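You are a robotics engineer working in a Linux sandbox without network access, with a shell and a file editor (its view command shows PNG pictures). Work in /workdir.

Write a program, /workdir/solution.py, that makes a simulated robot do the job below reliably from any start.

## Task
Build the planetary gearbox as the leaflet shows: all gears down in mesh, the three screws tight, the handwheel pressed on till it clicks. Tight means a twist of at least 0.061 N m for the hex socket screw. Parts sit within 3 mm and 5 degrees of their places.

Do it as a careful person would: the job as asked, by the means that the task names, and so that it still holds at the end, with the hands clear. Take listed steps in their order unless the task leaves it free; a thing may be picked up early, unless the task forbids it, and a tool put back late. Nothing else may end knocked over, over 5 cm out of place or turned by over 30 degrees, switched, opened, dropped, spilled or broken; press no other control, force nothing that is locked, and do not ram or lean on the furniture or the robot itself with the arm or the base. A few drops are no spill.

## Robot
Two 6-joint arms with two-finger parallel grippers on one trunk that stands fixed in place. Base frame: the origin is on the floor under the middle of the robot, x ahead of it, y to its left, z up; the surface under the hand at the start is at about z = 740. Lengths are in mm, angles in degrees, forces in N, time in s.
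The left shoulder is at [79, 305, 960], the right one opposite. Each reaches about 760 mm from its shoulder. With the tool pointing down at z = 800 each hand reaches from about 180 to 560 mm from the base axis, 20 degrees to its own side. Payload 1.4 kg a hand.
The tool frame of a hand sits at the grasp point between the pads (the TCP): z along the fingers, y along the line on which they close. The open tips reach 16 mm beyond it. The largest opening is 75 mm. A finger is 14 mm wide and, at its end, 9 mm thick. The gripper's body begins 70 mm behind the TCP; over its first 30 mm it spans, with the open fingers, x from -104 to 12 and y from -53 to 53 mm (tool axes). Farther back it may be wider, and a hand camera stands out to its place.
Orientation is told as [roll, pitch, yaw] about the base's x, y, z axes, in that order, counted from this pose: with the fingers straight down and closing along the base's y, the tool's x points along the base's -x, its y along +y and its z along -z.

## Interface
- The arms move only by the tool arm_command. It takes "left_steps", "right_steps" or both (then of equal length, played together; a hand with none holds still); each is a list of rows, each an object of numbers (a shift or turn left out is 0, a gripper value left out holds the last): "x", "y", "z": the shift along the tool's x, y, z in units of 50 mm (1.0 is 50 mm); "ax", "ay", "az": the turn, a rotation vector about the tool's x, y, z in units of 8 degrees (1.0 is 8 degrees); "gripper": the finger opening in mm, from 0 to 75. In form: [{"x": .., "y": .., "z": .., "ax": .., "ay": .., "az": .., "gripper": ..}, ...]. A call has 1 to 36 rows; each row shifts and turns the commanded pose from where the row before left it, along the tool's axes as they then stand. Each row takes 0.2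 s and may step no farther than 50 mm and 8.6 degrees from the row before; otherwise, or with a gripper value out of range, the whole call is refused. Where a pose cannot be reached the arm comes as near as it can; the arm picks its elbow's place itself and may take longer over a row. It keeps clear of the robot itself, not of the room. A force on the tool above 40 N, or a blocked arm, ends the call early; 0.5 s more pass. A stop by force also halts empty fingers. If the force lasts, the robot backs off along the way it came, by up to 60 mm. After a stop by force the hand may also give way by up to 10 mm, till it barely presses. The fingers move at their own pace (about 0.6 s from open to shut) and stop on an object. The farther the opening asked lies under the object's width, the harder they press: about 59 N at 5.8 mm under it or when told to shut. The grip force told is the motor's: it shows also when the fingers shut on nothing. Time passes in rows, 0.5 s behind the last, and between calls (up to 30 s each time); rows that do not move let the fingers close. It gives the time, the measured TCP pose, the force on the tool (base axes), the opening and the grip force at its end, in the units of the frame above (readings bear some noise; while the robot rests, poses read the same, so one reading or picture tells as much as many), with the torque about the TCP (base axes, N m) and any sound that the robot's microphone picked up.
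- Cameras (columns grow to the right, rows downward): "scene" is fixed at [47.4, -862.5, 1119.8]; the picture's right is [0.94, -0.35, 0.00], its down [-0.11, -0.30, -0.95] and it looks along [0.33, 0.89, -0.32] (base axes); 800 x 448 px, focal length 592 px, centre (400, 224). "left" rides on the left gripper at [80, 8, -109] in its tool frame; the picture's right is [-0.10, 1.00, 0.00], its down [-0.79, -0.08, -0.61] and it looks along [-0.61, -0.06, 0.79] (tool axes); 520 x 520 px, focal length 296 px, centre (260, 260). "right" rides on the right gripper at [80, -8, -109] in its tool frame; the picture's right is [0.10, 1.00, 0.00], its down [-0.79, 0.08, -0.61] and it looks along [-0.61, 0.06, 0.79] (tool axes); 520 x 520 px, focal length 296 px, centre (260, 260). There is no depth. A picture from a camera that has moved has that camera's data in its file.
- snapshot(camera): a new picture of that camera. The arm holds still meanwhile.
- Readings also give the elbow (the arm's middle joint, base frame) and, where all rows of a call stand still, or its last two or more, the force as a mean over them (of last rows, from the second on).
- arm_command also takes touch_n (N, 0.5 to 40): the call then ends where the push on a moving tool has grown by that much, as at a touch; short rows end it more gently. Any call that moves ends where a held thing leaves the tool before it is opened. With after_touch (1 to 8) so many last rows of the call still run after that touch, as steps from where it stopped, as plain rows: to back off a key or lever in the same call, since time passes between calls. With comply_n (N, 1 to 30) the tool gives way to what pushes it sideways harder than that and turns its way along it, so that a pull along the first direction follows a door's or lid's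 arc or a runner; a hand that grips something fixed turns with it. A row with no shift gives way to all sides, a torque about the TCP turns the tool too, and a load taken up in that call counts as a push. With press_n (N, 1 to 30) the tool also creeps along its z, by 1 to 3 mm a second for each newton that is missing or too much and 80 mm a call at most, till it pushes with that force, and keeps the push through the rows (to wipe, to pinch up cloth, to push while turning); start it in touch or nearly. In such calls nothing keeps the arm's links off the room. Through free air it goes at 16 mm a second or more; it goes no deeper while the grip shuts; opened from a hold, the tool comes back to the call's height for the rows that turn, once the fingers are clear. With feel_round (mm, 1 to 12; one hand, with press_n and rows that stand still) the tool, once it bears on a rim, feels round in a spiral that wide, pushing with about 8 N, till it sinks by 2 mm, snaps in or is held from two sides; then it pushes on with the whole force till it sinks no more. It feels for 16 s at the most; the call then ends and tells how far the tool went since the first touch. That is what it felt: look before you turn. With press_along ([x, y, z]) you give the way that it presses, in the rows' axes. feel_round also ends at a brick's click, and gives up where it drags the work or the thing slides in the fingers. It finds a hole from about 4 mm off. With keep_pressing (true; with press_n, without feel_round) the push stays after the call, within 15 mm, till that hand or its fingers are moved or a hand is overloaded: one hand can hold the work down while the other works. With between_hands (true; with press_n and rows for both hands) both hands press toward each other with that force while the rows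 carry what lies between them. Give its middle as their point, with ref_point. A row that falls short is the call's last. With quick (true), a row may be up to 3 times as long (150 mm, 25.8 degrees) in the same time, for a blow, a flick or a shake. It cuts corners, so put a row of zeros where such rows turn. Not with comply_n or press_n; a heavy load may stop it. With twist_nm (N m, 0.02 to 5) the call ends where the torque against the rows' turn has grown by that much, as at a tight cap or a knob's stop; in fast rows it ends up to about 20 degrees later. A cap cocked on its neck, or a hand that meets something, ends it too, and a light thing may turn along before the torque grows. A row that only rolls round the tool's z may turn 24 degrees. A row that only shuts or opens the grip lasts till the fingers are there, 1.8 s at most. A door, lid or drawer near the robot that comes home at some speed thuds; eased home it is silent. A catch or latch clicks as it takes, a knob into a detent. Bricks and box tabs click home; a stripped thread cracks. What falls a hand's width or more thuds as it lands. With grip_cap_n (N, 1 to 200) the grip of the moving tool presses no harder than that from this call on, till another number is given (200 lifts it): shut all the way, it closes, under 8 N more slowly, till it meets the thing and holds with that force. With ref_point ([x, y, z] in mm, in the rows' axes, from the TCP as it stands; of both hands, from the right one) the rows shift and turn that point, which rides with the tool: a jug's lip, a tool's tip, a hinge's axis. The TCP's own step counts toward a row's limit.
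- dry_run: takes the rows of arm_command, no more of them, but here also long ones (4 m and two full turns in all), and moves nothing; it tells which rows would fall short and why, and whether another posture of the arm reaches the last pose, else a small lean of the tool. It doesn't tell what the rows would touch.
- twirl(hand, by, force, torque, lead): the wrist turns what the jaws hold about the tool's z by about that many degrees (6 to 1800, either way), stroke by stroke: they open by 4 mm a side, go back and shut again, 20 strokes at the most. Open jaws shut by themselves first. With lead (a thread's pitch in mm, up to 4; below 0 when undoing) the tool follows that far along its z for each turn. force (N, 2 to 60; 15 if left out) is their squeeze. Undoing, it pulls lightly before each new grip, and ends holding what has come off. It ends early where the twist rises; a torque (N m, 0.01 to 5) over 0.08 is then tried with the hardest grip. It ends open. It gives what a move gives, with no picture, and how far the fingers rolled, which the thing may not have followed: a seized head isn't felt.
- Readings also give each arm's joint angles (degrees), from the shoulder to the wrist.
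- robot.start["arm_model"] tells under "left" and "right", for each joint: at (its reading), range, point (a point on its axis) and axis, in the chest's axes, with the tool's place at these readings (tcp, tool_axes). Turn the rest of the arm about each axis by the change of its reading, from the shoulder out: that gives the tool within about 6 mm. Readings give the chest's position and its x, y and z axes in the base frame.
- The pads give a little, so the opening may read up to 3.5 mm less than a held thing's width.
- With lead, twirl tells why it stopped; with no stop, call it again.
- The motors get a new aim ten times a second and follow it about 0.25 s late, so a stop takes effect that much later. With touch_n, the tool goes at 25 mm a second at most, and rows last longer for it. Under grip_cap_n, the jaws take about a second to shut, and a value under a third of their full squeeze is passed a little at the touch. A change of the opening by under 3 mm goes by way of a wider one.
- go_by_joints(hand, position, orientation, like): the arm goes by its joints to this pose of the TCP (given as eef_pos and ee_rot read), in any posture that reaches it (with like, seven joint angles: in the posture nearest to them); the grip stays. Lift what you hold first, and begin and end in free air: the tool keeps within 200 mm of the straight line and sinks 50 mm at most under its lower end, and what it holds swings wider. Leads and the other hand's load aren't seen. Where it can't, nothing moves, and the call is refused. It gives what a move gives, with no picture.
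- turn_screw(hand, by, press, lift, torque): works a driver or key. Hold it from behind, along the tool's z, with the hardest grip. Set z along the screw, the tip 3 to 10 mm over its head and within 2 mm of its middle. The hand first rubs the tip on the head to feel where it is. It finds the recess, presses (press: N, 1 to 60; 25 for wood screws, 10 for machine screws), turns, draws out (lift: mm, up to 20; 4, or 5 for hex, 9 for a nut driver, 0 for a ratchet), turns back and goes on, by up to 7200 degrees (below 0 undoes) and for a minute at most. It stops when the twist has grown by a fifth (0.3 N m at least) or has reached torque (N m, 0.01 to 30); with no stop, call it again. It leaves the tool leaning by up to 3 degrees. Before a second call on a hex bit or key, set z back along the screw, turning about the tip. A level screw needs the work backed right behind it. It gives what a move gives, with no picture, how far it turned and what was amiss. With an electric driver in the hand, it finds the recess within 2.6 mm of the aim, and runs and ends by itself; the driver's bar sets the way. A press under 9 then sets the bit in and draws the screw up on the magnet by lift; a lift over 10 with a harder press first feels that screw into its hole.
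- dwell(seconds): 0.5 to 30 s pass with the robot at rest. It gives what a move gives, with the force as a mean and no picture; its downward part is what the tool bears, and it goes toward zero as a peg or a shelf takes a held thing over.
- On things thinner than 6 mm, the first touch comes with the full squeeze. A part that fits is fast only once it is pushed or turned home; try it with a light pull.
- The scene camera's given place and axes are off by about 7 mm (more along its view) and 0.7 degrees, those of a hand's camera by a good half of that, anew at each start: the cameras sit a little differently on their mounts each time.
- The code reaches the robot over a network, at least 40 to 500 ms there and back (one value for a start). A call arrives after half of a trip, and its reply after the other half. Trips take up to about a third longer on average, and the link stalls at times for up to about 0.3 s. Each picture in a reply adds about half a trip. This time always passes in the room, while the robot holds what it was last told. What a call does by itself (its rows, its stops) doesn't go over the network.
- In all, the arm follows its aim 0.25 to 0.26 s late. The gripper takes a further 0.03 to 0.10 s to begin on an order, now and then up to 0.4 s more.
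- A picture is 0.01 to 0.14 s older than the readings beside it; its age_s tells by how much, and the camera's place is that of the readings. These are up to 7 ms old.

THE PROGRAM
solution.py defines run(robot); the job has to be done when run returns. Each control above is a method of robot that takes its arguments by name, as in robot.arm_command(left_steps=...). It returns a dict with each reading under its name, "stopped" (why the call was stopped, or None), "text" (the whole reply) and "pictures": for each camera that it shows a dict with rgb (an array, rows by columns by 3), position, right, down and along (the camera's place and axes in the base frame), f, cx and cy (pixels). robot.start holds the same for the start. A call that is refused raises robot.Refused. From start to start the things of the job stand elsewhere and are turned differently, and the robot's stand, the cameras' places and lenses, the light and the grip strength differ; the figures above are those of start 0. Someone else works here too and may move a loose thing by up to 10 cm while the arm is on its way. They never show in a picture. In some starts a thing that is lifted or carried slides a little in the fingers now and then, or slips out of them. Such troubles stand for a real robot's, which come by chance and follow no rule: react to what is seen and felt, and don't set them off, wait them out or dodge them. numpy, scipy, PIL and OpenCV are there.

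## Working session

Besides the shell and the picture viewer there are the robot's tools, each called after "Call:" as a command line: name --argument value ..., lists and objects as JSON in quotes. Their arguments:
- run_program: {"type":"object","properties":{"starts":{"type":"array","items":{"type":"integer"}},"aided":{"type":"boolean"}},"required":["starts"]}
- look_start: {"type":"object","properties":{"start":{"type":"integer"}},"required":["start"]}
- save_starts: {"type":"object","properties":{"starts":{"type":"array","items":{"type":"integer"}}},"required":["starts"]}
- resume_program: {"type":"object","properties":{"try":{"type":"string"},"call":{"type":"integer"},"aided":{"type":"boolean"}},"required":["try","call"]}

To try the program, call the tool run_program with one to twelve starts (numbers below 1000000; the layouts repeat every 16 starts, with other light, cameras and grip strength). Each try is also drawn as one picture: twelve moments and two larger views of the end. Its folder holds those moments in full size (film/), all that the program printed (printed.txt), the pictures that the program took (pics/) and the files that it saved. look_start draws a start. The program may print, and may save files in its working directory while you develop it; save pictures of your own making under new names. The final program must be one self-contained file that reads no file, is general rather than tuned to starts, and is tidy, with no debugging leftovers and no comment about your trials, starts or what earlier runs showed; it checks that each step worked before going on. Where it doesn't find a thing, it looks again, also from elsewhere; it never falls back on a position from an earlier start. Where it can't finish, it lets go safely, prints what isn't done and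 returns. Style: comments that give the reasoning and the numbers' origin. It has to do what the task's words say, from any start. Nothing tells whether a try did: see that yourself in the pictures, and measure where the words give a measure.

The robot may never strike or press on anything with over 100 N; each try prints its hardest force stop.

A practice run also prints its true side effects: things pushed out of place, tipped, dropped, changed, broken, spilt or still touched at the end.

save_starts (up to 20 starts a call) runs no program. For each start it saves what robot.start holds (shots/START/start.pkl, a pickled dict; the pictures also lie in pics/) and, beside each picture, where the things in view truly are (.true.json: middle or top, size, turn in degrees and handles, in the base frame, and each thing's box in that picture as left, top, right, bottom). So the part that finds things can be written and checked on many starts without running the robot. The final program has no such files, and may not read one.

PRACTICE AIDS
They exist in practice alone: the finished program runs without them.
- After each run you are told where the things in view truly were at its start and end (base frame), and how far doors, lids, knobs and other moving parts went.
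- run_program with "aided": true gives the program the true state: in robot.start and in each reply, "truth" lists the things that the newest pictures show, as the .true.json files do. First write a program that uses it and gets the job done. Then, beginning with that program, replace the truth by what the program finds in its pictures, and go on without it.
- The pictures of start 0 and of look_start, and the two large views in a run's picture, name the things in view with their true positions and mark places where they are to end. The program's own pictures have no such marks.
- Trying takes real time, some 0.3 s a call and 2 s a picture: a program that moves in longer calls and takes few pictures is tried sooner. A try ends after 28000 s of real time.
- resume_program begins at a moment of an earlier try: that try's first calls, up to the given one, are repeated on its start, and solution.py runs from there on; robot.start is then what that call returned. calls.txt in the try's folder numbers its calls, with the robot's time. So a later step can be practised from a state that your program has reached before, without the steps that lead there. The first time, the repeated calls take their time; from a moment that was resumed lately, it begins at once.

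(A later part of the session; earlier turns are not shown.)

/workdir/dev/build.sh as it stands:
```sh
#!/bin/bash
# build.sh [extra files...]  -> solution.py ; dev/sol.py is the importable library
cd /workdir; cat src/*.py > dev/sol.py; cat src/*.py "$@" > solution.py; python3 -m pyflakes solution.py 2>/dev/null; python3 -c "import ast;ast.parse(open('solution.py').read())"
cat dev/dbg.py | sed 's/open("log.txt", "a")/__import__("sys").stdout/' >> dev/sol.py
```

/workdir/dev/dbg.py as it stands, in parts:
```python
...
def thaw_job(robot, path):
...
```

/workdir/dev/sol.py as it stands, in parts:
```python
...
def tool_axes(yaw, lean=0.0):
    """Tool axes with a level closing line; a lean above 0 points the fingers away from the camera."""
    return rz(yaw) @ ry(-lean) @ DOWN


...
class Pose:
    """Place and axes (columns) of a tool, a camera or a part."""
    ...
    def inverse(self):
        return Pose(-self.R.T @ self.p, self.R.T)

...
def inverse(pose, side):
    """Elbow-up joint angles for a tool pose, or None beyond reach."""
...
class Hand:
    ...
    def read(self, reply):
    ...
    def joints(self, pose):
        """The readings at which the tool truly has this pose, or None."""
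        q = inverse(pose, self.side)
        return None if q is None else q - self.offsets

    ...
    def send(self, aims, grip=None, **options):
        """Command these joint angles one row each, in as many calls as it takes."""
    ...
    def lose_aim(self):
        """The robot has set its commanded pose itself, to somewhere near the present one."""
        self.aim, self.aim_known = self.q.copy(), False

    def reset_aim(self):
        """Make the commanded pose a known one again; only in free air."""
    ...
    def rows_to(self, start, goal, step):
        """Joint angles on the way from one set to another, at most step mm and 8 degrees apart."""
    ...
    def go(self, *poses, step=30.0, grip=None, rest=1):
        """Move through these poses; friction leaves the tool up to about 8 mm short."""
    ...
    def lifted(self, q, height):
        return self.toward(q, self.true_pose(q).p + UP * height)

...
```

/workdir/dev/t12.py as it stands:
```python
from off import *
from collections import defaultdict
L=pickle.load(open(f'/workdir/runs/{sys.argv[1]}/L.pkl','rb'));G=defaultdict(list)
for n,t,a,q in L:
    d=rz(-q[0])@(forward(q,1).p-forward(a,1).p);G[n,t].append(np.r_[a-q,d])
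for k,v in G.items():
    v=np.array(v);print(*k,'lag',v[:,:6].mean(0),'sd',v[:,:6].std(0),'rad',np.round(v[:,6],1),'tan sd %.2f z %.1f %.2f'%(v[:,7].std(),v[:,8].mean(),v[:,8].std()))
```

```bash
cd /workdir/dev && python3 t12.py 012_start32
```

```text
a down2_30 lag [-0.1   0.65  0.74 -0.65  0.16 -0.12] sd [0.04 0.09 0.16 0.1  0.   0.01] rad [3.  4.2 3.9 3.9] tan sd 0.24 z 6.1 0.26
a down4_30 lag [-0.19  0.3   1.14 -0.75  0.15 -0.19] sd [0.13 0.15 0.09 0.16 0.01 0.07] rad [4.9 5.5 5.1 5. ] tan sd 0.73 z 5.6 0.96
a down8_30 lag [-0.21  0.43  1.14 -0.82  0.15 -0.24] sd [0.05 0.14 0.14 0.2  0.   0.03] rad [5.  5.4 5.6 4.4] tan sd 0.31 z 6.3 0.88
a down4_15 lag [-0.29  0.44  1.34 -1.06  0.15 -0.22] sd [0.1  0.06 0.23 0.2  0.01 0.05] rad [4.5 5.7 5.3 6.2] tan sd 0.55 z 7.1 0.65
a dith1_2.0 lag [-0.38 -0.29  0.78 -0.78 -0.01 -0.32] sd [0.04 0.12 0.2  0.13 0.06 0.07] rad [2.9 1.2 0.3 1.3 0.2] tan sd 0.20 z 1.4 0.30
a dith2_1.6 lag [-0.42 -0.43  0.98 -0.66  0.09 -0.33] sd [0.06 0.1  0.09 0.04 0.11 0.14] rad [1.8 3.4 2.5 2.4 3.1] tan sd 0.55 z 1.2 0.47
a dith1_3.0 lag [-0.41 -0.51  0.81 -0.57  0.17 -0.23] sd [0.07 0.06 0.09 0.16 0.04 0.14] rad [1.9 1.6 1.5 1.  2.5] tan sd 0.50 z 0.2 0.22
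a creep0.7 lag [-0.47 -0.05  0.94 -0.38  0.12 -0.44] sd [0.04 0.09 0.1  0.08 0.   0.02] rad [4.7 4.2 4.  3.7 4.6 4.9] tan sd 0.21 z 3.0 0.44
a creep1.2 lag [-0.46 -0.06  0.88 -0.41  0.12 -0.41] sd [0.06 0.1  0.13 0.13 0.01 0.03] rad [3.4 4.7 2.9 3.7 3.5 4.8] tan sd 0.36 z 2.8 0.77
b down2_30 lag [-0.49  0.33  1.33 -0.88  0.13 -0.52] sd [0.07 0.12 0.25 0.09 0.03 0.23] rad [5.4 4.1 4.2 3.2] tan sd 0.63 z 8.1 0.21
b down4_30 lag [-0.5   0.67  1.18 -1.13  0.09 -0.37] sd [0.11 0.2  0.21 0.08 0.01 0.03] rad [3.9 3.  3.2 2.8] tan sd 0.90 z 10.1 0.71
b down8_30 lag [-0.62  0.71  1.07 -1.08  0.12 -0.42] sd [0.05 0.14 0.18 0.09 0.05 0.08] rad [3.1 2.6 2.8 3.6] tan sd 0.35 z 10.0 0.51
b down4_15 lag [-0.64  0.54  1.13 -1.01  0.12 -0.5 ] sd [0.08 0.23 0.23 0.06 0.02 0.02] rad [2.2 3.  4.3 3.2] tan sd 0.58 z 8.8 1.34
b dith1_2.0 lag [-0.78 -0.22  0.37 -0.5   0.18 -0.73] sd [0.04 0.23 0.3  0.13 0.04 0.1 ] rad [ 0.4  0.3 -2.8 -0.6 -0.1] tan sd 0.39 z -0.2 1.74
b dith2_1.6 lag [-0.73 -0.15  0.6  -0.57  0.3  -0.69] sd [0.02 0.15 0.15 0.21 0.07 0.11] rad [ 1.3  0.8 -0.1  1.  -0.4] tan sd 0.29 z 1.1 1.16
b dith1_3.0 lag [-0.81 -0.28  0.57 -0.76  0.25 -0.56] sd [0.07 0.22 0.37 0.21 0.06 0.09] rad [-0.4 -1.5 -1.2 -0.8  0.8] tan sd 0.64 z 0.1 0.98
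b creep0.7 lag [-0.78 -0.25  1.16 -1.    0.3  -0.68] sd [0.05 0.29 0.19 0.12 0.02 0.02] rad [-0.2  2.   1.2  1.6  2.5  1.6] tan sd 0.36 z 2.8 2.20
b creep1.2 lag [-0.79 -0.16  1.2  -1.09  0.3  -0.68] sd [0.04 0.23 0.27 0.18 0.02 0.04] rad [-1.  -0.1  2.4  2.3  2.   3.3] tan sd 0.34 z 3.7 2.49
```

```bash
cd /workdir && ls runs/012_start32; cat > dev/r3.py <<'E'
def run(robot):
    job = thaw_job(robot, "/workdir/runs/009_start32/stock.pkl")
    h = job.hands[0]; h.lose_aim(); h.reset_aim()
    P = Pose([330, -90, 850], tool_axes(35)); h.go(P); q0 = h.joints(P)
    def dith(tag):
        h.send([q0 + np.array([.5, 1, -1, .8, .6, .6]) * 2.5 * (1 - i / 16) * (-1) ** i for i in range(16)] + [q0])
        print(tag, h.aim - h.q - [h.play, 0, 0, 0, 0, 0], h.reply["time_s"])
    dith("0"); dith("1"); dith("2")
    for k in range(4): h.read(robot.dwell(seconds=20))
    dith("dwell")
    for k in range(10): h.send([h.aim])
    dith("still calls")
    for k in range(5):
        up = h.lifted(q0, 40); h.send(h.rows_to(h.aim, up, 12) + [up]); h.send(h.rows_to(up, q0, 2) + [q0])
    dith("updown")
    h.lose_aim(); h.reset_aim(); dith("reset")
    for v in (0.004, 0.014):
        a = h.pose
        h.read(robot.arm_command(right_steps=[{"y": v}] * 36)); h.read(robot.arm_command(right_steps=[{"y": v}] * 36)); print(v, (a.inverse() @ h.pose).p, v * 72 * 50)
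E
dev/build.sh dev/dbg.py dev/r3.py
```

```text
L.pkl
calls.txt
film
film.png
log.txt
printed.txt
solution.py
```

Call:
resume_program --try "009_start32" --call 64

```text
start 32: the program ran to its end; ended at 297 s after 38 calls; force stops 0; side effects: none; picture: runs/013_start32/film.png
truly, at the start (base frame, mm): gearbox base middle [278.0, -87.0, 754.0], turned -42.0 degrees; ball bearing middle [435.0, -194.0, 761.0], turned -90.0 degrees; planet gear middle [556.0, 236.0, 747.0], turned 148.0 degrees; ball bearing middle [412.0, -239.0, 755.0], turned -126.0 degrees; planet gear middle [356.0, 292.0, 747.0], turned -170.0 degrees; ball bearing middle [410.0, -290.0, 755.0], turned -114.0 degrees; planet gear middle [422.0, -78.0, 747.0], turned 123.0 degrees; sun gear middle [510.0, -401.0, 759.0], turned 83.0 degrees; ring gear middle [319.0, 171.0, 747.0], turned -108.0 degrees; three-armed keeper middle [482.0, 54.0, 744.0], turned -51.0 degrees; hex socket screw middle [454.0, -136.0, 747.0], turned 66.0 degrees; hex socket screw middle [467.0, 129.0, 747.0], turned -154.0 degrees; hex socket screw middle [326.0, -407.0, 747.0], turned 27.0 degrees; handwheel middle [310.0, -266.0, 748.0], turned 153.0 degrees; tee handle hex key middle [420.0, -341.0, 813.0], turned 0.0 degrees; planetary gearbox leaflet middle [667.0, -130.0, 873.0], turned -88.0 degrees
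truly, at the end (base frame, mm): gearbox base middle [278.0, -87.0, 754.0], turned -42.0 degrees; ball bearing middle [435.0, -194.0, 761.0], turned -90.0 degrees; planet gear middle [556.0, 236.0, 747.0], turned 148.0 degrees; ball bearing middle [412.0, -239.0, 755.0], turned -126.0 degrees; planet gear middle [356.0, 292.0, 747.0], turned -170.0 degrees; ball bearing middle [410.0, -290.0, 755.0], turned -114.0 degrees; planet gear middle [422.0, -78.0, 747.0], turned 123.0 degrees; sun gear middle [510.0, -401.0, 759.0], turned 83.0 degrees; ring gear middle [319.0, 171.0, 747.0], turned -108.0 degrees; three-armed keeper middle [482.0, 54.0, 744.0], turned -51.0 degrees; hex socket screw middle [454.0, -136.0, 747.0], turned 66.0 degrees; hex socket screw middle [467.0, 129.0, 747.0], turned -154.0 degrees; hex socket screw middle [326.0, -407.0, 747.0], turned 27.0 degrees; handwheel middle [310.0, -266.0, 748.0], turned 153.0 degrees; model plinth middle [371.0, 462.0, 749.0], turned -90.0 degrees; tee handle hex key middle [420.0, -341.0, 813.0], turned 0.0 degrees
0 [ 0.06 -0.14  0.04 -0.21  0.04  0.07] 114.2
1 [ 0.01  0.18 -0.3   0.    0.03 -0.08] 118.3
2 [-0.03  0.01 -0.05 -0.07  0.02 -0.22] 122.4
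dwell [ 0.05  0.24 -0.01 -0.35 -0.07 -0.04] 209.2
still calls [ 0.22  0.01 -0.15 -0.17 -0.07  0.03] 222.2
updown [-0.26 -0.03  0.59 -0.88 -0.06  0.06] 260.3
reset [-0.03  0.04  0.01 -0.38  0.04  0.08] 265.3
0.004 [-0.48 10.05 -0.15] 14.400000000000002
0.014 [ 3.01 48.79 -0.17] 50.4
```

```bash
cd /workdir; ls; wc -l src/*.py dev/*.py
```

```text
dev
pics
runs
shots
solution.py
src
start0
view
   158 src/10_head.py
   343 src/20_view.py
   246 src/30_parts.py
   179 src/40_hand.py
   106 src/50_room.py
   102 src/55_grasp.py
   145 src/60_job.py
   149 src/65_work.py
    32 dev/arm1.py
    21 dev/common.py
    40 dev/dbg.py
    67 dev/fing.py
    29 dev/fr.py
    35 dev/geo1.py
    33 dev/geo2.py
    10 dev/geo3.py
    59 dev/kin.py
    28 dev/lib0.py
    11 dev/mont.py
    36 dev/off.py
     6 dev/r1.py
    13 dev/r2.py
    19 dev/r3.py
    10 dev/sheet.py
    26 dev/sn.py
  1468 dev/sol.py
    19 dev/t1.py
    11 dev/t10.py
    11 dev/t11.py
     7 dev/t12.py
    12 dev/t2.py
    16 dev/t3.py
    17 dev/t4.py
    10 dev/t5.py
     8 dev/t6.py
    22 dev/t7.py
     9 dev/t8.py
    10 dev/t9.py
    37 dev/vis0.py
    12 dev/zoom.py
  3572 total
```

```bash
cd /workdir; cat src/10_head.py src/20_view.py
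```

```text
"""Build the planetary gearbox with two soft arms and their hand cameras."""
import cv2
import numpy as np
from scipy.ndimage import map_coordinates
from scipy.optimize import least_squares
from scipy.spatial.transform import Rotation

TABLE = 740.0                   # height of the bench, from the robot's description
UP = np.array([0.0, 0.0, 1.0])
TIP = 16.0                      # the fingertips lie this far beyond the TCP


class Trouble(Exception):
    """A step did not work; the text says which."""


# ---------------------------------------------------------------- geometry

def about(axis, degrees):
    """Rotation matrix about x, y or z (0, 1, 2); for an array of angles, one matrix each."""
    c, s = np.cos(np.radians(degrees)), np.sin(np.radians(degrees))
    i, j = (axis + 1) % 3, (axis + 2) % 3
    R = np.zeros(np.shape(degrees) + (3, 3))
    R[..., axis, axis], R[..., i, i], R[..., j, j], R[..., i, j], R[..., j, i] = 1, c, c, -s, s
    return R


def rx(degrees):
    return about(0, degrees)


def ry(degrees):
    return about(1, degrees)


def rz(degrees):
    return about(2, degrees)


def turn(vector):
    """Rotation matrix of a rotation vector in degrees."""
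    return cv2.Rodrigues(np.radians(np.asarray(vector, float)))[0]


def turn_vector(matrix):
    return Rotation.from_matrix(matrix).as_rotvec(degrees=True)


DOWN = np.diag([-1.0, 1.0, -1.0])       # tool axes at roll = pitch = yaw = 0


def tool_axes(yaw, lean=0.0):
    """Tool axes with a level closing line; a lean above 0 points the fingers away from the camera."""
    return rz(yaw) @ ry(-lean) @ DOWN


def wrap(angle, period=360.0):
    return (angle + period / 2) % period - period / 2


def heading(vector):
    return np.degrees(np.arctan2(vector[1], vector[0]))


def polar(radius, angle, z=0.0):
    angle = np.radians(angle)
    return np.stack(np.broadcast_arrays(radius * np.cos(angle), radius * np.sin(angle), z), -1)


def circle(radius, z=0.0, count=48):
    return polar(radius, np.arange(count) * 360.0 / count, z)


def flat(vector):
    """Length of the level part of a vector."""
    return float(np.hypot(vector[0], vector[1]))


def slant(axes):
    """Degrees by which a part's own z is off the vertical."""
    return float(np.degrees(np.arccos(np.clip(axes[2, 2], -1, 1))))


class Pose:
    """Place and axes (columns) of a tool, a camera or a part."""

    def __init__(self, place, axes=np.eye(3)):
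        self.p = np.array(place, float)
        self.R = np.array(axes, float)

    def __matmul__(self, other):
        return Pose(self.at(other.p), self.R @ other.R)

    def at(self, points):
        return np.asarray(points, float) @ self.R.T + self.p

    def inverse(self):
        return Pose(-self.R.T @ self.p, self.R.T)

    def moved(self, shift, rotation=(0, 0, 0)):
        """Shifted, and turned about its own origin; both along the outer axes."""
        return Pose(self.p + shift, turn(rotation) @ self.R)

    @property
    def yaw(self):
        return heading(self.R[:, 0])


# -------------------------------------------------------------- kinematics
# Link lengths taken from robot.start["arm_model"]; they give the read pose within 0.2 mm.
SHOULDER_OUT, UPPER_ARM, FOREARM, FOREARM_SIDE, WRIST = 20.2, 264.0, 245.0, 60.0, 73.8
TCP_FROM_WRIST = np.array([44.1, 0.0, 166.6])
# The joints' ranges; the elbow is kept from stretching fully, where it has no hold on the reach.
LOWEST = np.array([-148.0, -88.0, 24.0, -88.0, 2.0, -118.0])
HIGHEST = np.array([173.0, 118.0, 175.0, 88.0, 178.0, 118.0])


def shoulder(side):
    """Where the first axis passes the shoulder's height; side is 1 for right, -1 for left."""
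    return np.array([60.0, -300.0 * side, 960.0])


def forward(q, side):
    """The tool's pose at these joint angles; rows of angles give rows of places and axes."""
    q = np.transpose(q)
    R = rz(side * q[0])
    p = shoulder(side) + R @ [SHOULDER_OUT, 0, 0]
    for angle, link in ((q[1], [0, 0, UPPER_ARM]), (q[2], [-FOREARM_SIDE, 0, FOREARM]), (q[3], [0, 0, WRIST])):
        R = R @ ry(angle)
        p = p + R @ link
    R = R @ rx(side * (q[4] - 90)) @ rz(side * q[5])
    return Pose(p + R @ TCP_FROM_WRIST, R)


def inverse(pose, side):
    """Elbow-up joint angles for a tool pose, or None beyond reach."""
    wrist = pose.p - pose.R @ TCP_FROM_WRIST - shoulder(side)
    swing = heading(wrist)
    wrist, rest = rz(-swing) @ wrist, rz(-swing) @ pose.R
    pitch = np.degrees(np.arctan2(rest[0, 2], rest[2, 2])) % 360
    rest = ry(-pitch) @ rest
    sway = np.degrees(np.arctan2(-rest[1, 2], rest[2, 2]))
    roll = heading((rx(-sway) @ rest)[:, 0])
    x, _, z = wrist - [SHOULDER_OUT, 0, 0] - ry(pitch) @ [0, 0, WRIST]
    forearm = np.hypot(FOREARM, FOREARM_SIDE)
    cosine = (x * x + z * z - UPPER_ARM ** 2 - forearm ** 2) / (2 * UPPER_ARM * forearm)
    if abs(cosine) > 1:
        return None
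    bend = np.arccos(cosine)
    upper = np.degrees(np.arctan2(x, z) - np.arctan2(forearm * np.sin(bend), UPPER_ARM + forearm * cosine))
    elbow = np.degrees(bend + np.arctan2(FOREARM_SIDE, FOREARM))
    return np.array([side * swing, upper, elbow, pitch - upper - elbow, 90 + side * sway, side * roll])


def leeway(q):
    """Degrees left to the nearest end of a joint's range."""
    return -90.0 if q is None else float(min(np.min(q - LOWEST), np.min(HIGHEST - q)))


# ---------------------------------------------------------------- pictures

def camera_mount(side):
    """The hand camera in the tool frame as the description gives it (axes: right, down, along)."""
    axes = np.array([[0.0975 * side, 0.9952, 0.0], [-0.787, 0.077 * side, -0.612], [-0.6092, 0.0597 * side, 0.7908]])
    return Pose([80.0, -8.0 * side, -109.0], Rotation.from_matrix(axes.T).as_matrix())


# A finger's outline as its camera sees it: x, distance from the pad's face, z (measured in pictures).
FINGER_OUTLINE = np.array([[-20.61, 0.15, -1.23], [-4.64, 0.0, 15.72], [5.51, 0.09, 16.0],
                           [6.07, 2.66, 16.86], [6.18, 7.56, -10.99], [6.49, 10.21, -18.13]])
FINGER_ROOT = np.array([[7.0, 25.0, -53.0], [7.0, 0.0, -66.0], [-100.0, 0.0, -66.0], [-62.0, 0.0, -38.0]])
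BODY_EDGE = np.array([[9.0, -66.0, -54.0], [9.0, 66.0, -54.0], [25.0, 50.0, -125.0], [25.0, -50.0, -125.0]])


def blur(image, sigma):
    return cv2.GaussianBlur(image, (0, 0), sigma)


def ramp(value, low, high):
    """0 at low, 1 at high, straight in between."""
    return np.clip((value - low) / (high - low), 0, 1)


def sample(image, pixels):
    return map_coordinates(image, [pixels[..., 1], pixels[..., 0]], order=1, mode="constant", cval=np.nan)


def edge_search(image, pixels, normals, reach):
    """The steepest rise in brightness along each normal: where it is, and how steep."""
    steps = np.arange(-reach - 1, reach + 1.01, 0.5)
    profile = sample(image, pixels[:, None] + normals[:, None] * steps[:, None])
    rise = profile[:, 2:] - profile[:, :-2]
    outside = np.isnan(rise).any(1)
    rise, steps = np.nan_to_num(rise), steps[1:-1]
    best = np.clip(np.argmax(rise, 1), 1, len(steps) - 2)
    a, b, c = (rise[np.arange(len(best)), best + k] for k in (-1, 0, 1))
    offset = steps[best] + 0.5 * np.clip(0.5 * (a - c) / np.minimum(a - 2 * b + c, -1e-6), -1, 1)
    return pixels + normals * offset[:, None], np.where(outside, 0, b)


def peak(scores):
    """Column, row (with fractions) and height of the highest score."""
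    row, column = np.unravel_index(np.argmax(scores[1:-1, 1:-1]), scores[1:-1, 1:-1].shape)
    row, column = row + 1, column + 1

    def vertex(a, b, c):
        return float(np.clip(0.5 * (a - c) / min(a - 2 * b + c, -1e-9), -1, 1))
    return (column + vertex(*scores[row, column - 1:column + 2]),
            row + vertex(*scores[row - 1:row + 2, column]), float(scores[row, column]))


class View:
    """A hand camera's picture. Its pose comes from the joint readings and the hand's calibration."""

    def __init__(self, hand, picture):
        self.hand = hand
        self.rgb = picture["rgb"].astype(np.float32)
        self.size = np.array(self.rgb.shape[1::-1])
        self.focal = picture["f"]
        self.centre = np.array([picture["cx"], picture["cy"]]) - 0.5        # pixel centres count from 0
        axes = Rotation.from_matrix(np.array([picture[key] for key in ("right", "down", "along")]).T)
        told = Pose(picture["position"], axes.as_matrix())
        self.q = inverse(told @ camera_mount(hand.side).inverse(), hand.side)
        self.q[0] -= hand.play
        self.opening = hand.opening
        self.tints = {}
        self.update()

    def tinted(self, tint):
        if tint not in self.tints:
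            self.tints[tint] = tint(self.rgb).astype(np.float32)
        return self.tints[tint]

    def update(self):
        """Take over the hand's present calibration."""
        self.tool = self.hand.true_pose(self.q)
        self.camera = self.tool @ self.hand.mount
        self.free = np.ones(self.rgb.shape[:2], np.uint8)
        self.blank(self.free, self.tool.at(BODY_EDGE))
        for sign in (1, -1):
            finger = (np.vstack([FINGER_OUTLINE, FINGER_ROOT]) + [0, self.opening / 2, 0]) * [1, sign, 1]
            self.blank(self.free, self.tool.at(finger[:6]))
            self.blank(self.free, self.tool.at(finger[[0, 4, 5, 6, 7, 8, 9]]))
        self.free = cv2.erode(self.free, np.ones((5, 5), np.uint8))

    def project(self, points, camera=None):
        camera = camera or self.camera
        local = (np.asarray(points, float) - camera.p) @ camera.R
        return local[..., :2] / np.maximum(local[..., 2:], 1.0) * self.focal + self.centre

    def locate(self, pixels, z):
        """Where the rays through these pixels meet the level plane at height z."""
        offsets = (np.asarray(pixels, float) - self.centre) / self.focal
        rays = np.concatenate([offsets, np.ones_like(offsets[..., :1])], -1) @ self.camera.R.T
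        return self.camera.p + rays * ((z - self.camera.p[2]) / np.minimum(rays[..., 2:], -1e-3))

    def scale(self, point):
        """Pixels per mm at a point."""
        return self.focal / max((point - self.camera.p) @ self.camera.R[:, 2], 1.0)

    def blank(self, mask, points):
        """Clear the mask behind the convex hull of the points."""
        pixels = np.clip(self.project(points), -4000, 4000)
        cv2.fillConvexPoly(mask, cv2.convexHull(np.rint(pixels).astype(np.int32)), 0)

    def free_of(self, solids):
        """The part of the picture that neither the gripper nor one of these convex solids hides."""
        mask = self.free.copy()
        for points in solids:
            self.blank(mask, points)
        return mask

    def shows(self, points, mask=None):
        mask = self.free if mask is None else mask
        return np.nan_to_num(sample(mask.astype(np.float32), self.project(np.atleast_2d(points)))) > 0.99

    def from_above(self, image, pose, half, step):
        """The picture as it falls on the x-y plane of a pose; columns go along x, rows along y."""
        ticks = np.arange(-round(half / step), round(half / step) + 1) * step
        x, y = np.meshgrid(ticks, ticks)
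        pixels = self.project(pose.at(np.dstack([x, y, 0 * x]))).astype(np.float32)
        return cv2.remap(image, pixels[..., 0], pixels[..., 1], cv2.INTER_LINEAR)

    def find_pattern(self, image, pose, pattern, reach, step):
        """Best place, within reach of a pose and in its plane, for a pattern sampled at this step."""
        patch = self.from_above(image, pose, len(pattern) // 2 * step + reach, step)
        scores = cv2.matchTemplate(patch, pattern, cv2.TM_CCOEFF_NORMED)
        column, row, score = peak(np.nan_to_num(scores))
        middle = (len(scores) - 1) / 2
        return pose.at([(column - middle) * step, (row - middle) * step, 0]), score


def ring_pattern(levels, half, step, soft=0.5):
    """Concentric rings: levels is a list of (outer radius, brightness), from the inside out."""
    ticks = np.arange(-round(half / step), round(half / step) + 1) * step
    radius = np.hypot(*np.meshgrid(ticks, ticks))
    pattern = np.full(radius.shape, float(levels[0][1]))
    for (edge, inner), (_, outer) in zip(levels, levels[1:]):
        pattern += (outer - inner) * ramp(radius, edge - soft / 2, edge + soft / 2)
    return pattern.astype(np.float32)


# ---------------------------------------------------------------- the base
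# Measured in pictures: a disc of 132 x 10 mm with a bevelled edge, three hollow posts 30 mm from
# its middle that end 28 mm above the bench. The base's own frame lies on the bench, x through a post.
DISC_RADIUS, DISC_TOP, POST_CIRCLE, POST_TOP = 66.0, 10.0, 30.0, 28.0
POST_ANGLES = (0.0, 120.0, 240.0)
DISC_RIMS = np.vstack([circle(65.9, 0, 120), circle(65.9, 9.2, 120), circle(65.1, DISC_TOP, 120)])
POST_PATTERN = ring_pattern([(2.1, 0.3), (3.4, 1), (99, 0)], 4.35, 0.15)


def outline(view, pose, points):
    """The points on the outline of a convex part, their pixels, and the outward normals there."""
    pixels = view.project(pose.at(points))
    order = cv2.convexHull(pixels.astype(np.float32), returnPoints=False)[:, 0]
    pixels = pixels[order]
    along = np.roll(pixels, -1, 0) - pixels
    along /= np.maximum(np.linalg.norm(along, axis=1, keepdims=True), 1e-9)
    along += np.roll(along, 1, 0)
    normals = along[:, ::-1] * [1, -1] / np.maximum(np.linalg.norm(along, axis=1, keepdims=True), 1e-9)
    return points[order], pixels, normals * np.sign(np.sum(normals * (pixels - pixels.mean(0))))


def post_tops(view, base, mask):
    """The bright rings on top of the posts that show: (point on the base, pixel) each."""
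    grey = view.rgb[..., :2].mean(2)
    found = []
    for angle in POST_ANGLES:
        top = polar(POST_CIRCLE, angle, POST_TOP)
        if view.shows(base.at(top + circle(4.0, 0, 8)), mask).all():
            place, score = view.find_pattern(grey, base @ Pose(top), POST_PATTERN, 2.1, 0.15)
            if score > 0.45:
                found.append((top, view.project(place)))
    return found


def base_yaw(view, base, mask):
    """The turn of the base at which bright rings lie where its posts should begin and end."""
    step, angles, along = 0.5, np.arange(0, 360.0, 0.5), 0
    for z, levels in ((POST_TOP, [(2.1, 0.3), (3.4, 1), (99, 0)]), (DISC_TOP, [(4, 0.5), (6, 1), (99, 0)])):
        patch = view.from_above(view.rgb[..., :2].mean(2), base @ Pose([0, 0, z]), 43, step)
        scores = cv2.matchTemplate(patch, ring_pattern(levels, levels[1][0] + 1.5, step), cv2.TM_CCOEFF_NORMED)
        rings = polar(POST_CIRCLE, angles, z)
        scores = sample(cv2.dilate(scores, np.ones((5, 5))), rings[:, :2] / step + (len(scores) - 1) / 2)
        along = along + scores * view.shows(base.at(rings), mask)
    return angles[np.argmax(blur(np.tile(along.reshape(3, -1).sum(0), 3)[None], 3)[0, 240:480])]


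def fit_base(view, base, hidden=(), doubt=4.0, tilt_doubt=0.3, posts=True, find_yaw=False):
    """The base's pose in this view, from its grey rim against the wood and from its posts.

    doubt is how far off (mm) the given pose may be. None when the picture does not bear it out.
    """
    mask = cv2.erode(view.free_of(hidden), np.ones((5, 5), np.uint8))
    reds = blur(view.rgb[..., 0], 0.6)
    warmth = blur(view.rgb[..., 0] - view.rgb[..., 2], 1.2)
    reaches = [2, 2]
    while reaches[0] < doubt * view.scale(base.p):
        reaches.insert(0, reaches[0] * 1.6)
    guess, tops = base, []
    for count, reach in enumerate(reaches):
        points, pixels, normals = outline(view, base, DISC_RIMS)
        edges, rise = edge_search(warmth if reach > 4 else reds, pixels, normals, reach)
        # Only an edge with the base's grey inside and wood outside is its rim.
        inside, outside = (np.nan_to_num(sample(reds, edges + k * normals)) for k in (-2.5, 2.5))
        cool, warm = (np.nan_to_num(sample(warmth, edges + k * normals)) for k in (-3, 3))
        good = view.shows(base.at(points), mask) & (rise > 0) & (warm > cool + 0.12 * outside)
        if good.sum() < 20:
            return None
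        good &= (rise > 0.3 * np.median(rise[good])) & (inside > 0.6 * np.median(inside[good]))
        if posts and count == len(reaches) - 1:
            if find_yaw:
                return fit_base(view, base @ Pose([0, 0, 0], rz(base_yaw(view, base, mask))), hidden, 2, tilt_doubt)
            tops = post_tops(view, base, mask)

        def misfit(x):
            pose = base.moved(x[:3], x[3:])
            rim = np.sum((view.project(pose.at(points[good])) - edges[good]) * normals[good], 1)
            marks = [2 * (view.project(pose.at(top)) - pixel) for top, pixel in tops]
            expected = [*pose.R[:2, 2] * 57.3 / tilt_doubt, (pose.p[2] - guess.p[2]) / doubt, x[5] / 5]
            return np.concatenate([rim, *marks, np.array(expected) * reach / 4])

        def loss(squares):
            """Stray edges count little; what is expected of the pose always counts in full."""
            grown = 1 + np.where(np.arange(len(squares)) < len(squares) - 4, squares, 0)
            return np.array([np.where(grown > 1, np.log(grown), squares), 1 / grown, (grown > 1) * -1 / grown ** 2])
        fit = least_squares(misfit, np.zeros(6), loss=loss, f_scale=reach / 5)
        base = base.moved(fit.x[:3], fit.x[3:])
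    close = np.abs(fit.fun[:good.sum()]) < 0.6
    if close.sum() < max(20, 0.7 * good.sum()):
        return None
    base.rim_points, base.posts_seen = int(close.sum()), len(tops)
    return base


def spot_base(view, near=None):
    """Middle of the grey disc in a view, and how well it stands out from the wood."""
    r, b = view.rgb[..., 0] + 8, view.rgb[..., 2] + 8
    grey = (b > 0.82 * r) & (r < 1.1 * np.percentile(r, 75))
    signs = np.where(grey, 1.0, -1.0).astype(np.float32) * view.free
    if near is None:
        near, reach = view.locate(view.centre - [0, 90], TABLE), 260
    else:
        reach = 50
    plane, step = Pose([near[0], near[1], TABLE + DISC_TOP]), 3.0
    pattern = ring_pattern([(60, 1), (71, 0), (86, -1.5), (999, 0)], 87, step)
    scores = cv2.matchTemplate(view.from_above(signs, plane, 87 + reach, step), pattern, cv2.TM_CCORR)
    column, row, score = peak(scores / np.abs(pattern).sum())
    middle = (len(scores) - 1) / 2
    return Pose(plane.at([(column - middle) * step, (row - middle) * step, -DISC_TOP])), score


# ------------------------------------------------------------- calibration

def finger_points(opening):
    """Points along both fingers' outlines in the tool frame, and the outline's direction at each."""
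    points, directions = [], []
    for sign in (1, -1):
        corners = (FINGER_OUTLINE + [0, opening / 2, 0]) * [1, sign, 1]
        for start, end, count in zip(corners, corners[1:], (10, 6, 2, 10, 6)):
            shares = np.linspace(0.2, 0.8, count) if count > 2 else np.array([0.4, 0.6])
            points.append(start + shares[:, None] * (end - start))
            directions.append(np.tile(sign * (end - start), (count, 1)))
    return np.vstack(points), np.vstack(directions)


def finger_edges(views):
    """Where the open fingers' outlines lie in these views of one hand: points, pixels and normals.

    The fingers keep their place in the picture while the bench goes by, so the median picture shows
    them dark on an even ground.
    """
    view = views[0]
    image = blur(np.median([v.rgb[..., 0] for v in views], 0).astype(np.float32), 0.7)
    points, directions = finger_points(np.mean([v.opening for v in views]))
    mount = camera_mount(view.hand.side)
    along = view.project(points + 0.01 * directions, mount) - view.project(points, mount)
    normals = along[:, ::-1] * [1, -1] / np.linalg.norm(along, axis=1, keepdims=True)
    coarse = blur(np.log(image + 10), 2)
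    ticks = np.arange(-14, 14.1, 2)                 # the mounts differ by up to about 10 mm
    shifts = np.stack(np.meshgrid(ticks, ticks, ticks), -1).reshape(-1, 3)
    pixels = view.project(points - shifts[:, None], mount)
    contrast = np.mean(sample(coarse, pixels + 2.5 * normals) - sample(coarse, pixels - 2.5 * normals), 1)
    shift = shifts[np.nanargmax(contrast)]
    for reach in (5, 3, 2):
        edges, rise = edge_search(image, view.project(points - shift, mount), normals, reach)
        good = rise > 0.3 * np.median(rise)
        shift = least_squares(lambda x: np.sum((view.project(points - x, mount) - edges) * normals, 1)[good],
                              shift, loss="soft_l1", f_scale=0.3).x
    return points[good], edges[good], normals[good]


def calibrate(hands, base, marks=()):
    """Fit each arm's joint offsets and camera mount, and the base's place, to all that was seen.

    marks holds, for each part that several views show, a list of (view, point on the part).
    The expected spreads: joint readings 1.5 degrees, mounts 4 mm and 0.3 degrees (from the
    description); play in the joints leaves 1 mm and 0.2 degrees in each sighting.
    """
    spread = np.tile([1.5] * 6 + [4.0] * 3 + [0.3] * 3, len(hands))
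    shown = [(k, view, point) for k, mark in enumerate(marks) for view, point in mark]
    member = np.array([k for k, _, _ in shown], int)
    rays = np.array([view.camera.inverse().at(point) for _, view, point in shown]).reshape(-1, 3)
    heights = np.array([point[2] for _, _, point in shown])
    angles = np.array([view.q for _, view, _ in shown]).reshape(-1, 6)
    sides = np.array([view.hand.side for _, view, _ in shown])
    doubts = 1.0 + (np.linalg.norm(rays, axis=1) / 300) ** 3

    def cameras(hand, q):
        tools = forward(q + hand.offsets, hand.side)
        return tools.p + tools.R @ hand.mount.p, tools.R @ hand.mount.R

    def unpack(x):
        for k, hand in enumerate(hands):
            own = x[3 + 12 * k:15 + 12 * k]
            hand.offsets, hand.mount = own[:6], camera_mount(hand.side).moved(own[6:9], own[9:])
        return base.moved([x[0], x[1], 0], [0, 0, x[2]])

    def misfit(x):
        moved = unpack(x)
        errors, places = [x[:3] / 100, x[3:] / spread], np.zeros((len(shown), 2))
        for hand in hands:
            view, (points, edges, normals) = hand.fingers
            errors.append(np.sum((view.project(points, hand.mount) - edges) * normals, 1) / 0.5)
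            if hand.sightings:
                eyes, axes = cameras(hand, np.array([q for q, _ in hand.sightings]))
                offsets = np.array([seen.p for _, seen in hand.sightings])
                R = moved.R.T @ axes @ np.array([seen.R for _, seen in hand.sightings])
                turned = np.column_stack([R[:, :2, 2] * 57.3, wrap(heading(R[:, :, 0].T), 120)])
                weights = np.minimum(1.0, 200 / np.linalg.norm(offsets, axis=1, keepdims=True))
                errors += [(eyes + np.einsum("nij,nj->ni", axes, offsets) - moved.p) * weights, turned / 0.2 * weights]
            own = sides == hand.side
            eyes, axes = cameras(hand, angles[own])
            along = np.einsum("nij,nj->ni", axes, rays[own])
            places[own] = (eyes + along * ((heights[own] - eyes[:, 2]) / along[:, 2])[:, None])[:, :2]
        for column in places.T:
            means = np.bincount(member, column / doubts ** 2) / np.bincount(member, 1 / doubts ** 2)
            errors.append((column - means[member]) / doubts)
        return np.concatenate([error.ravel() for error in errors])
    fit = least_squares(misfit, np.zeros(3 + len(spread)), loss="soft_l1", f_scale=1.5, ftol=1e-5)
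    return unpack(fit.x)
```

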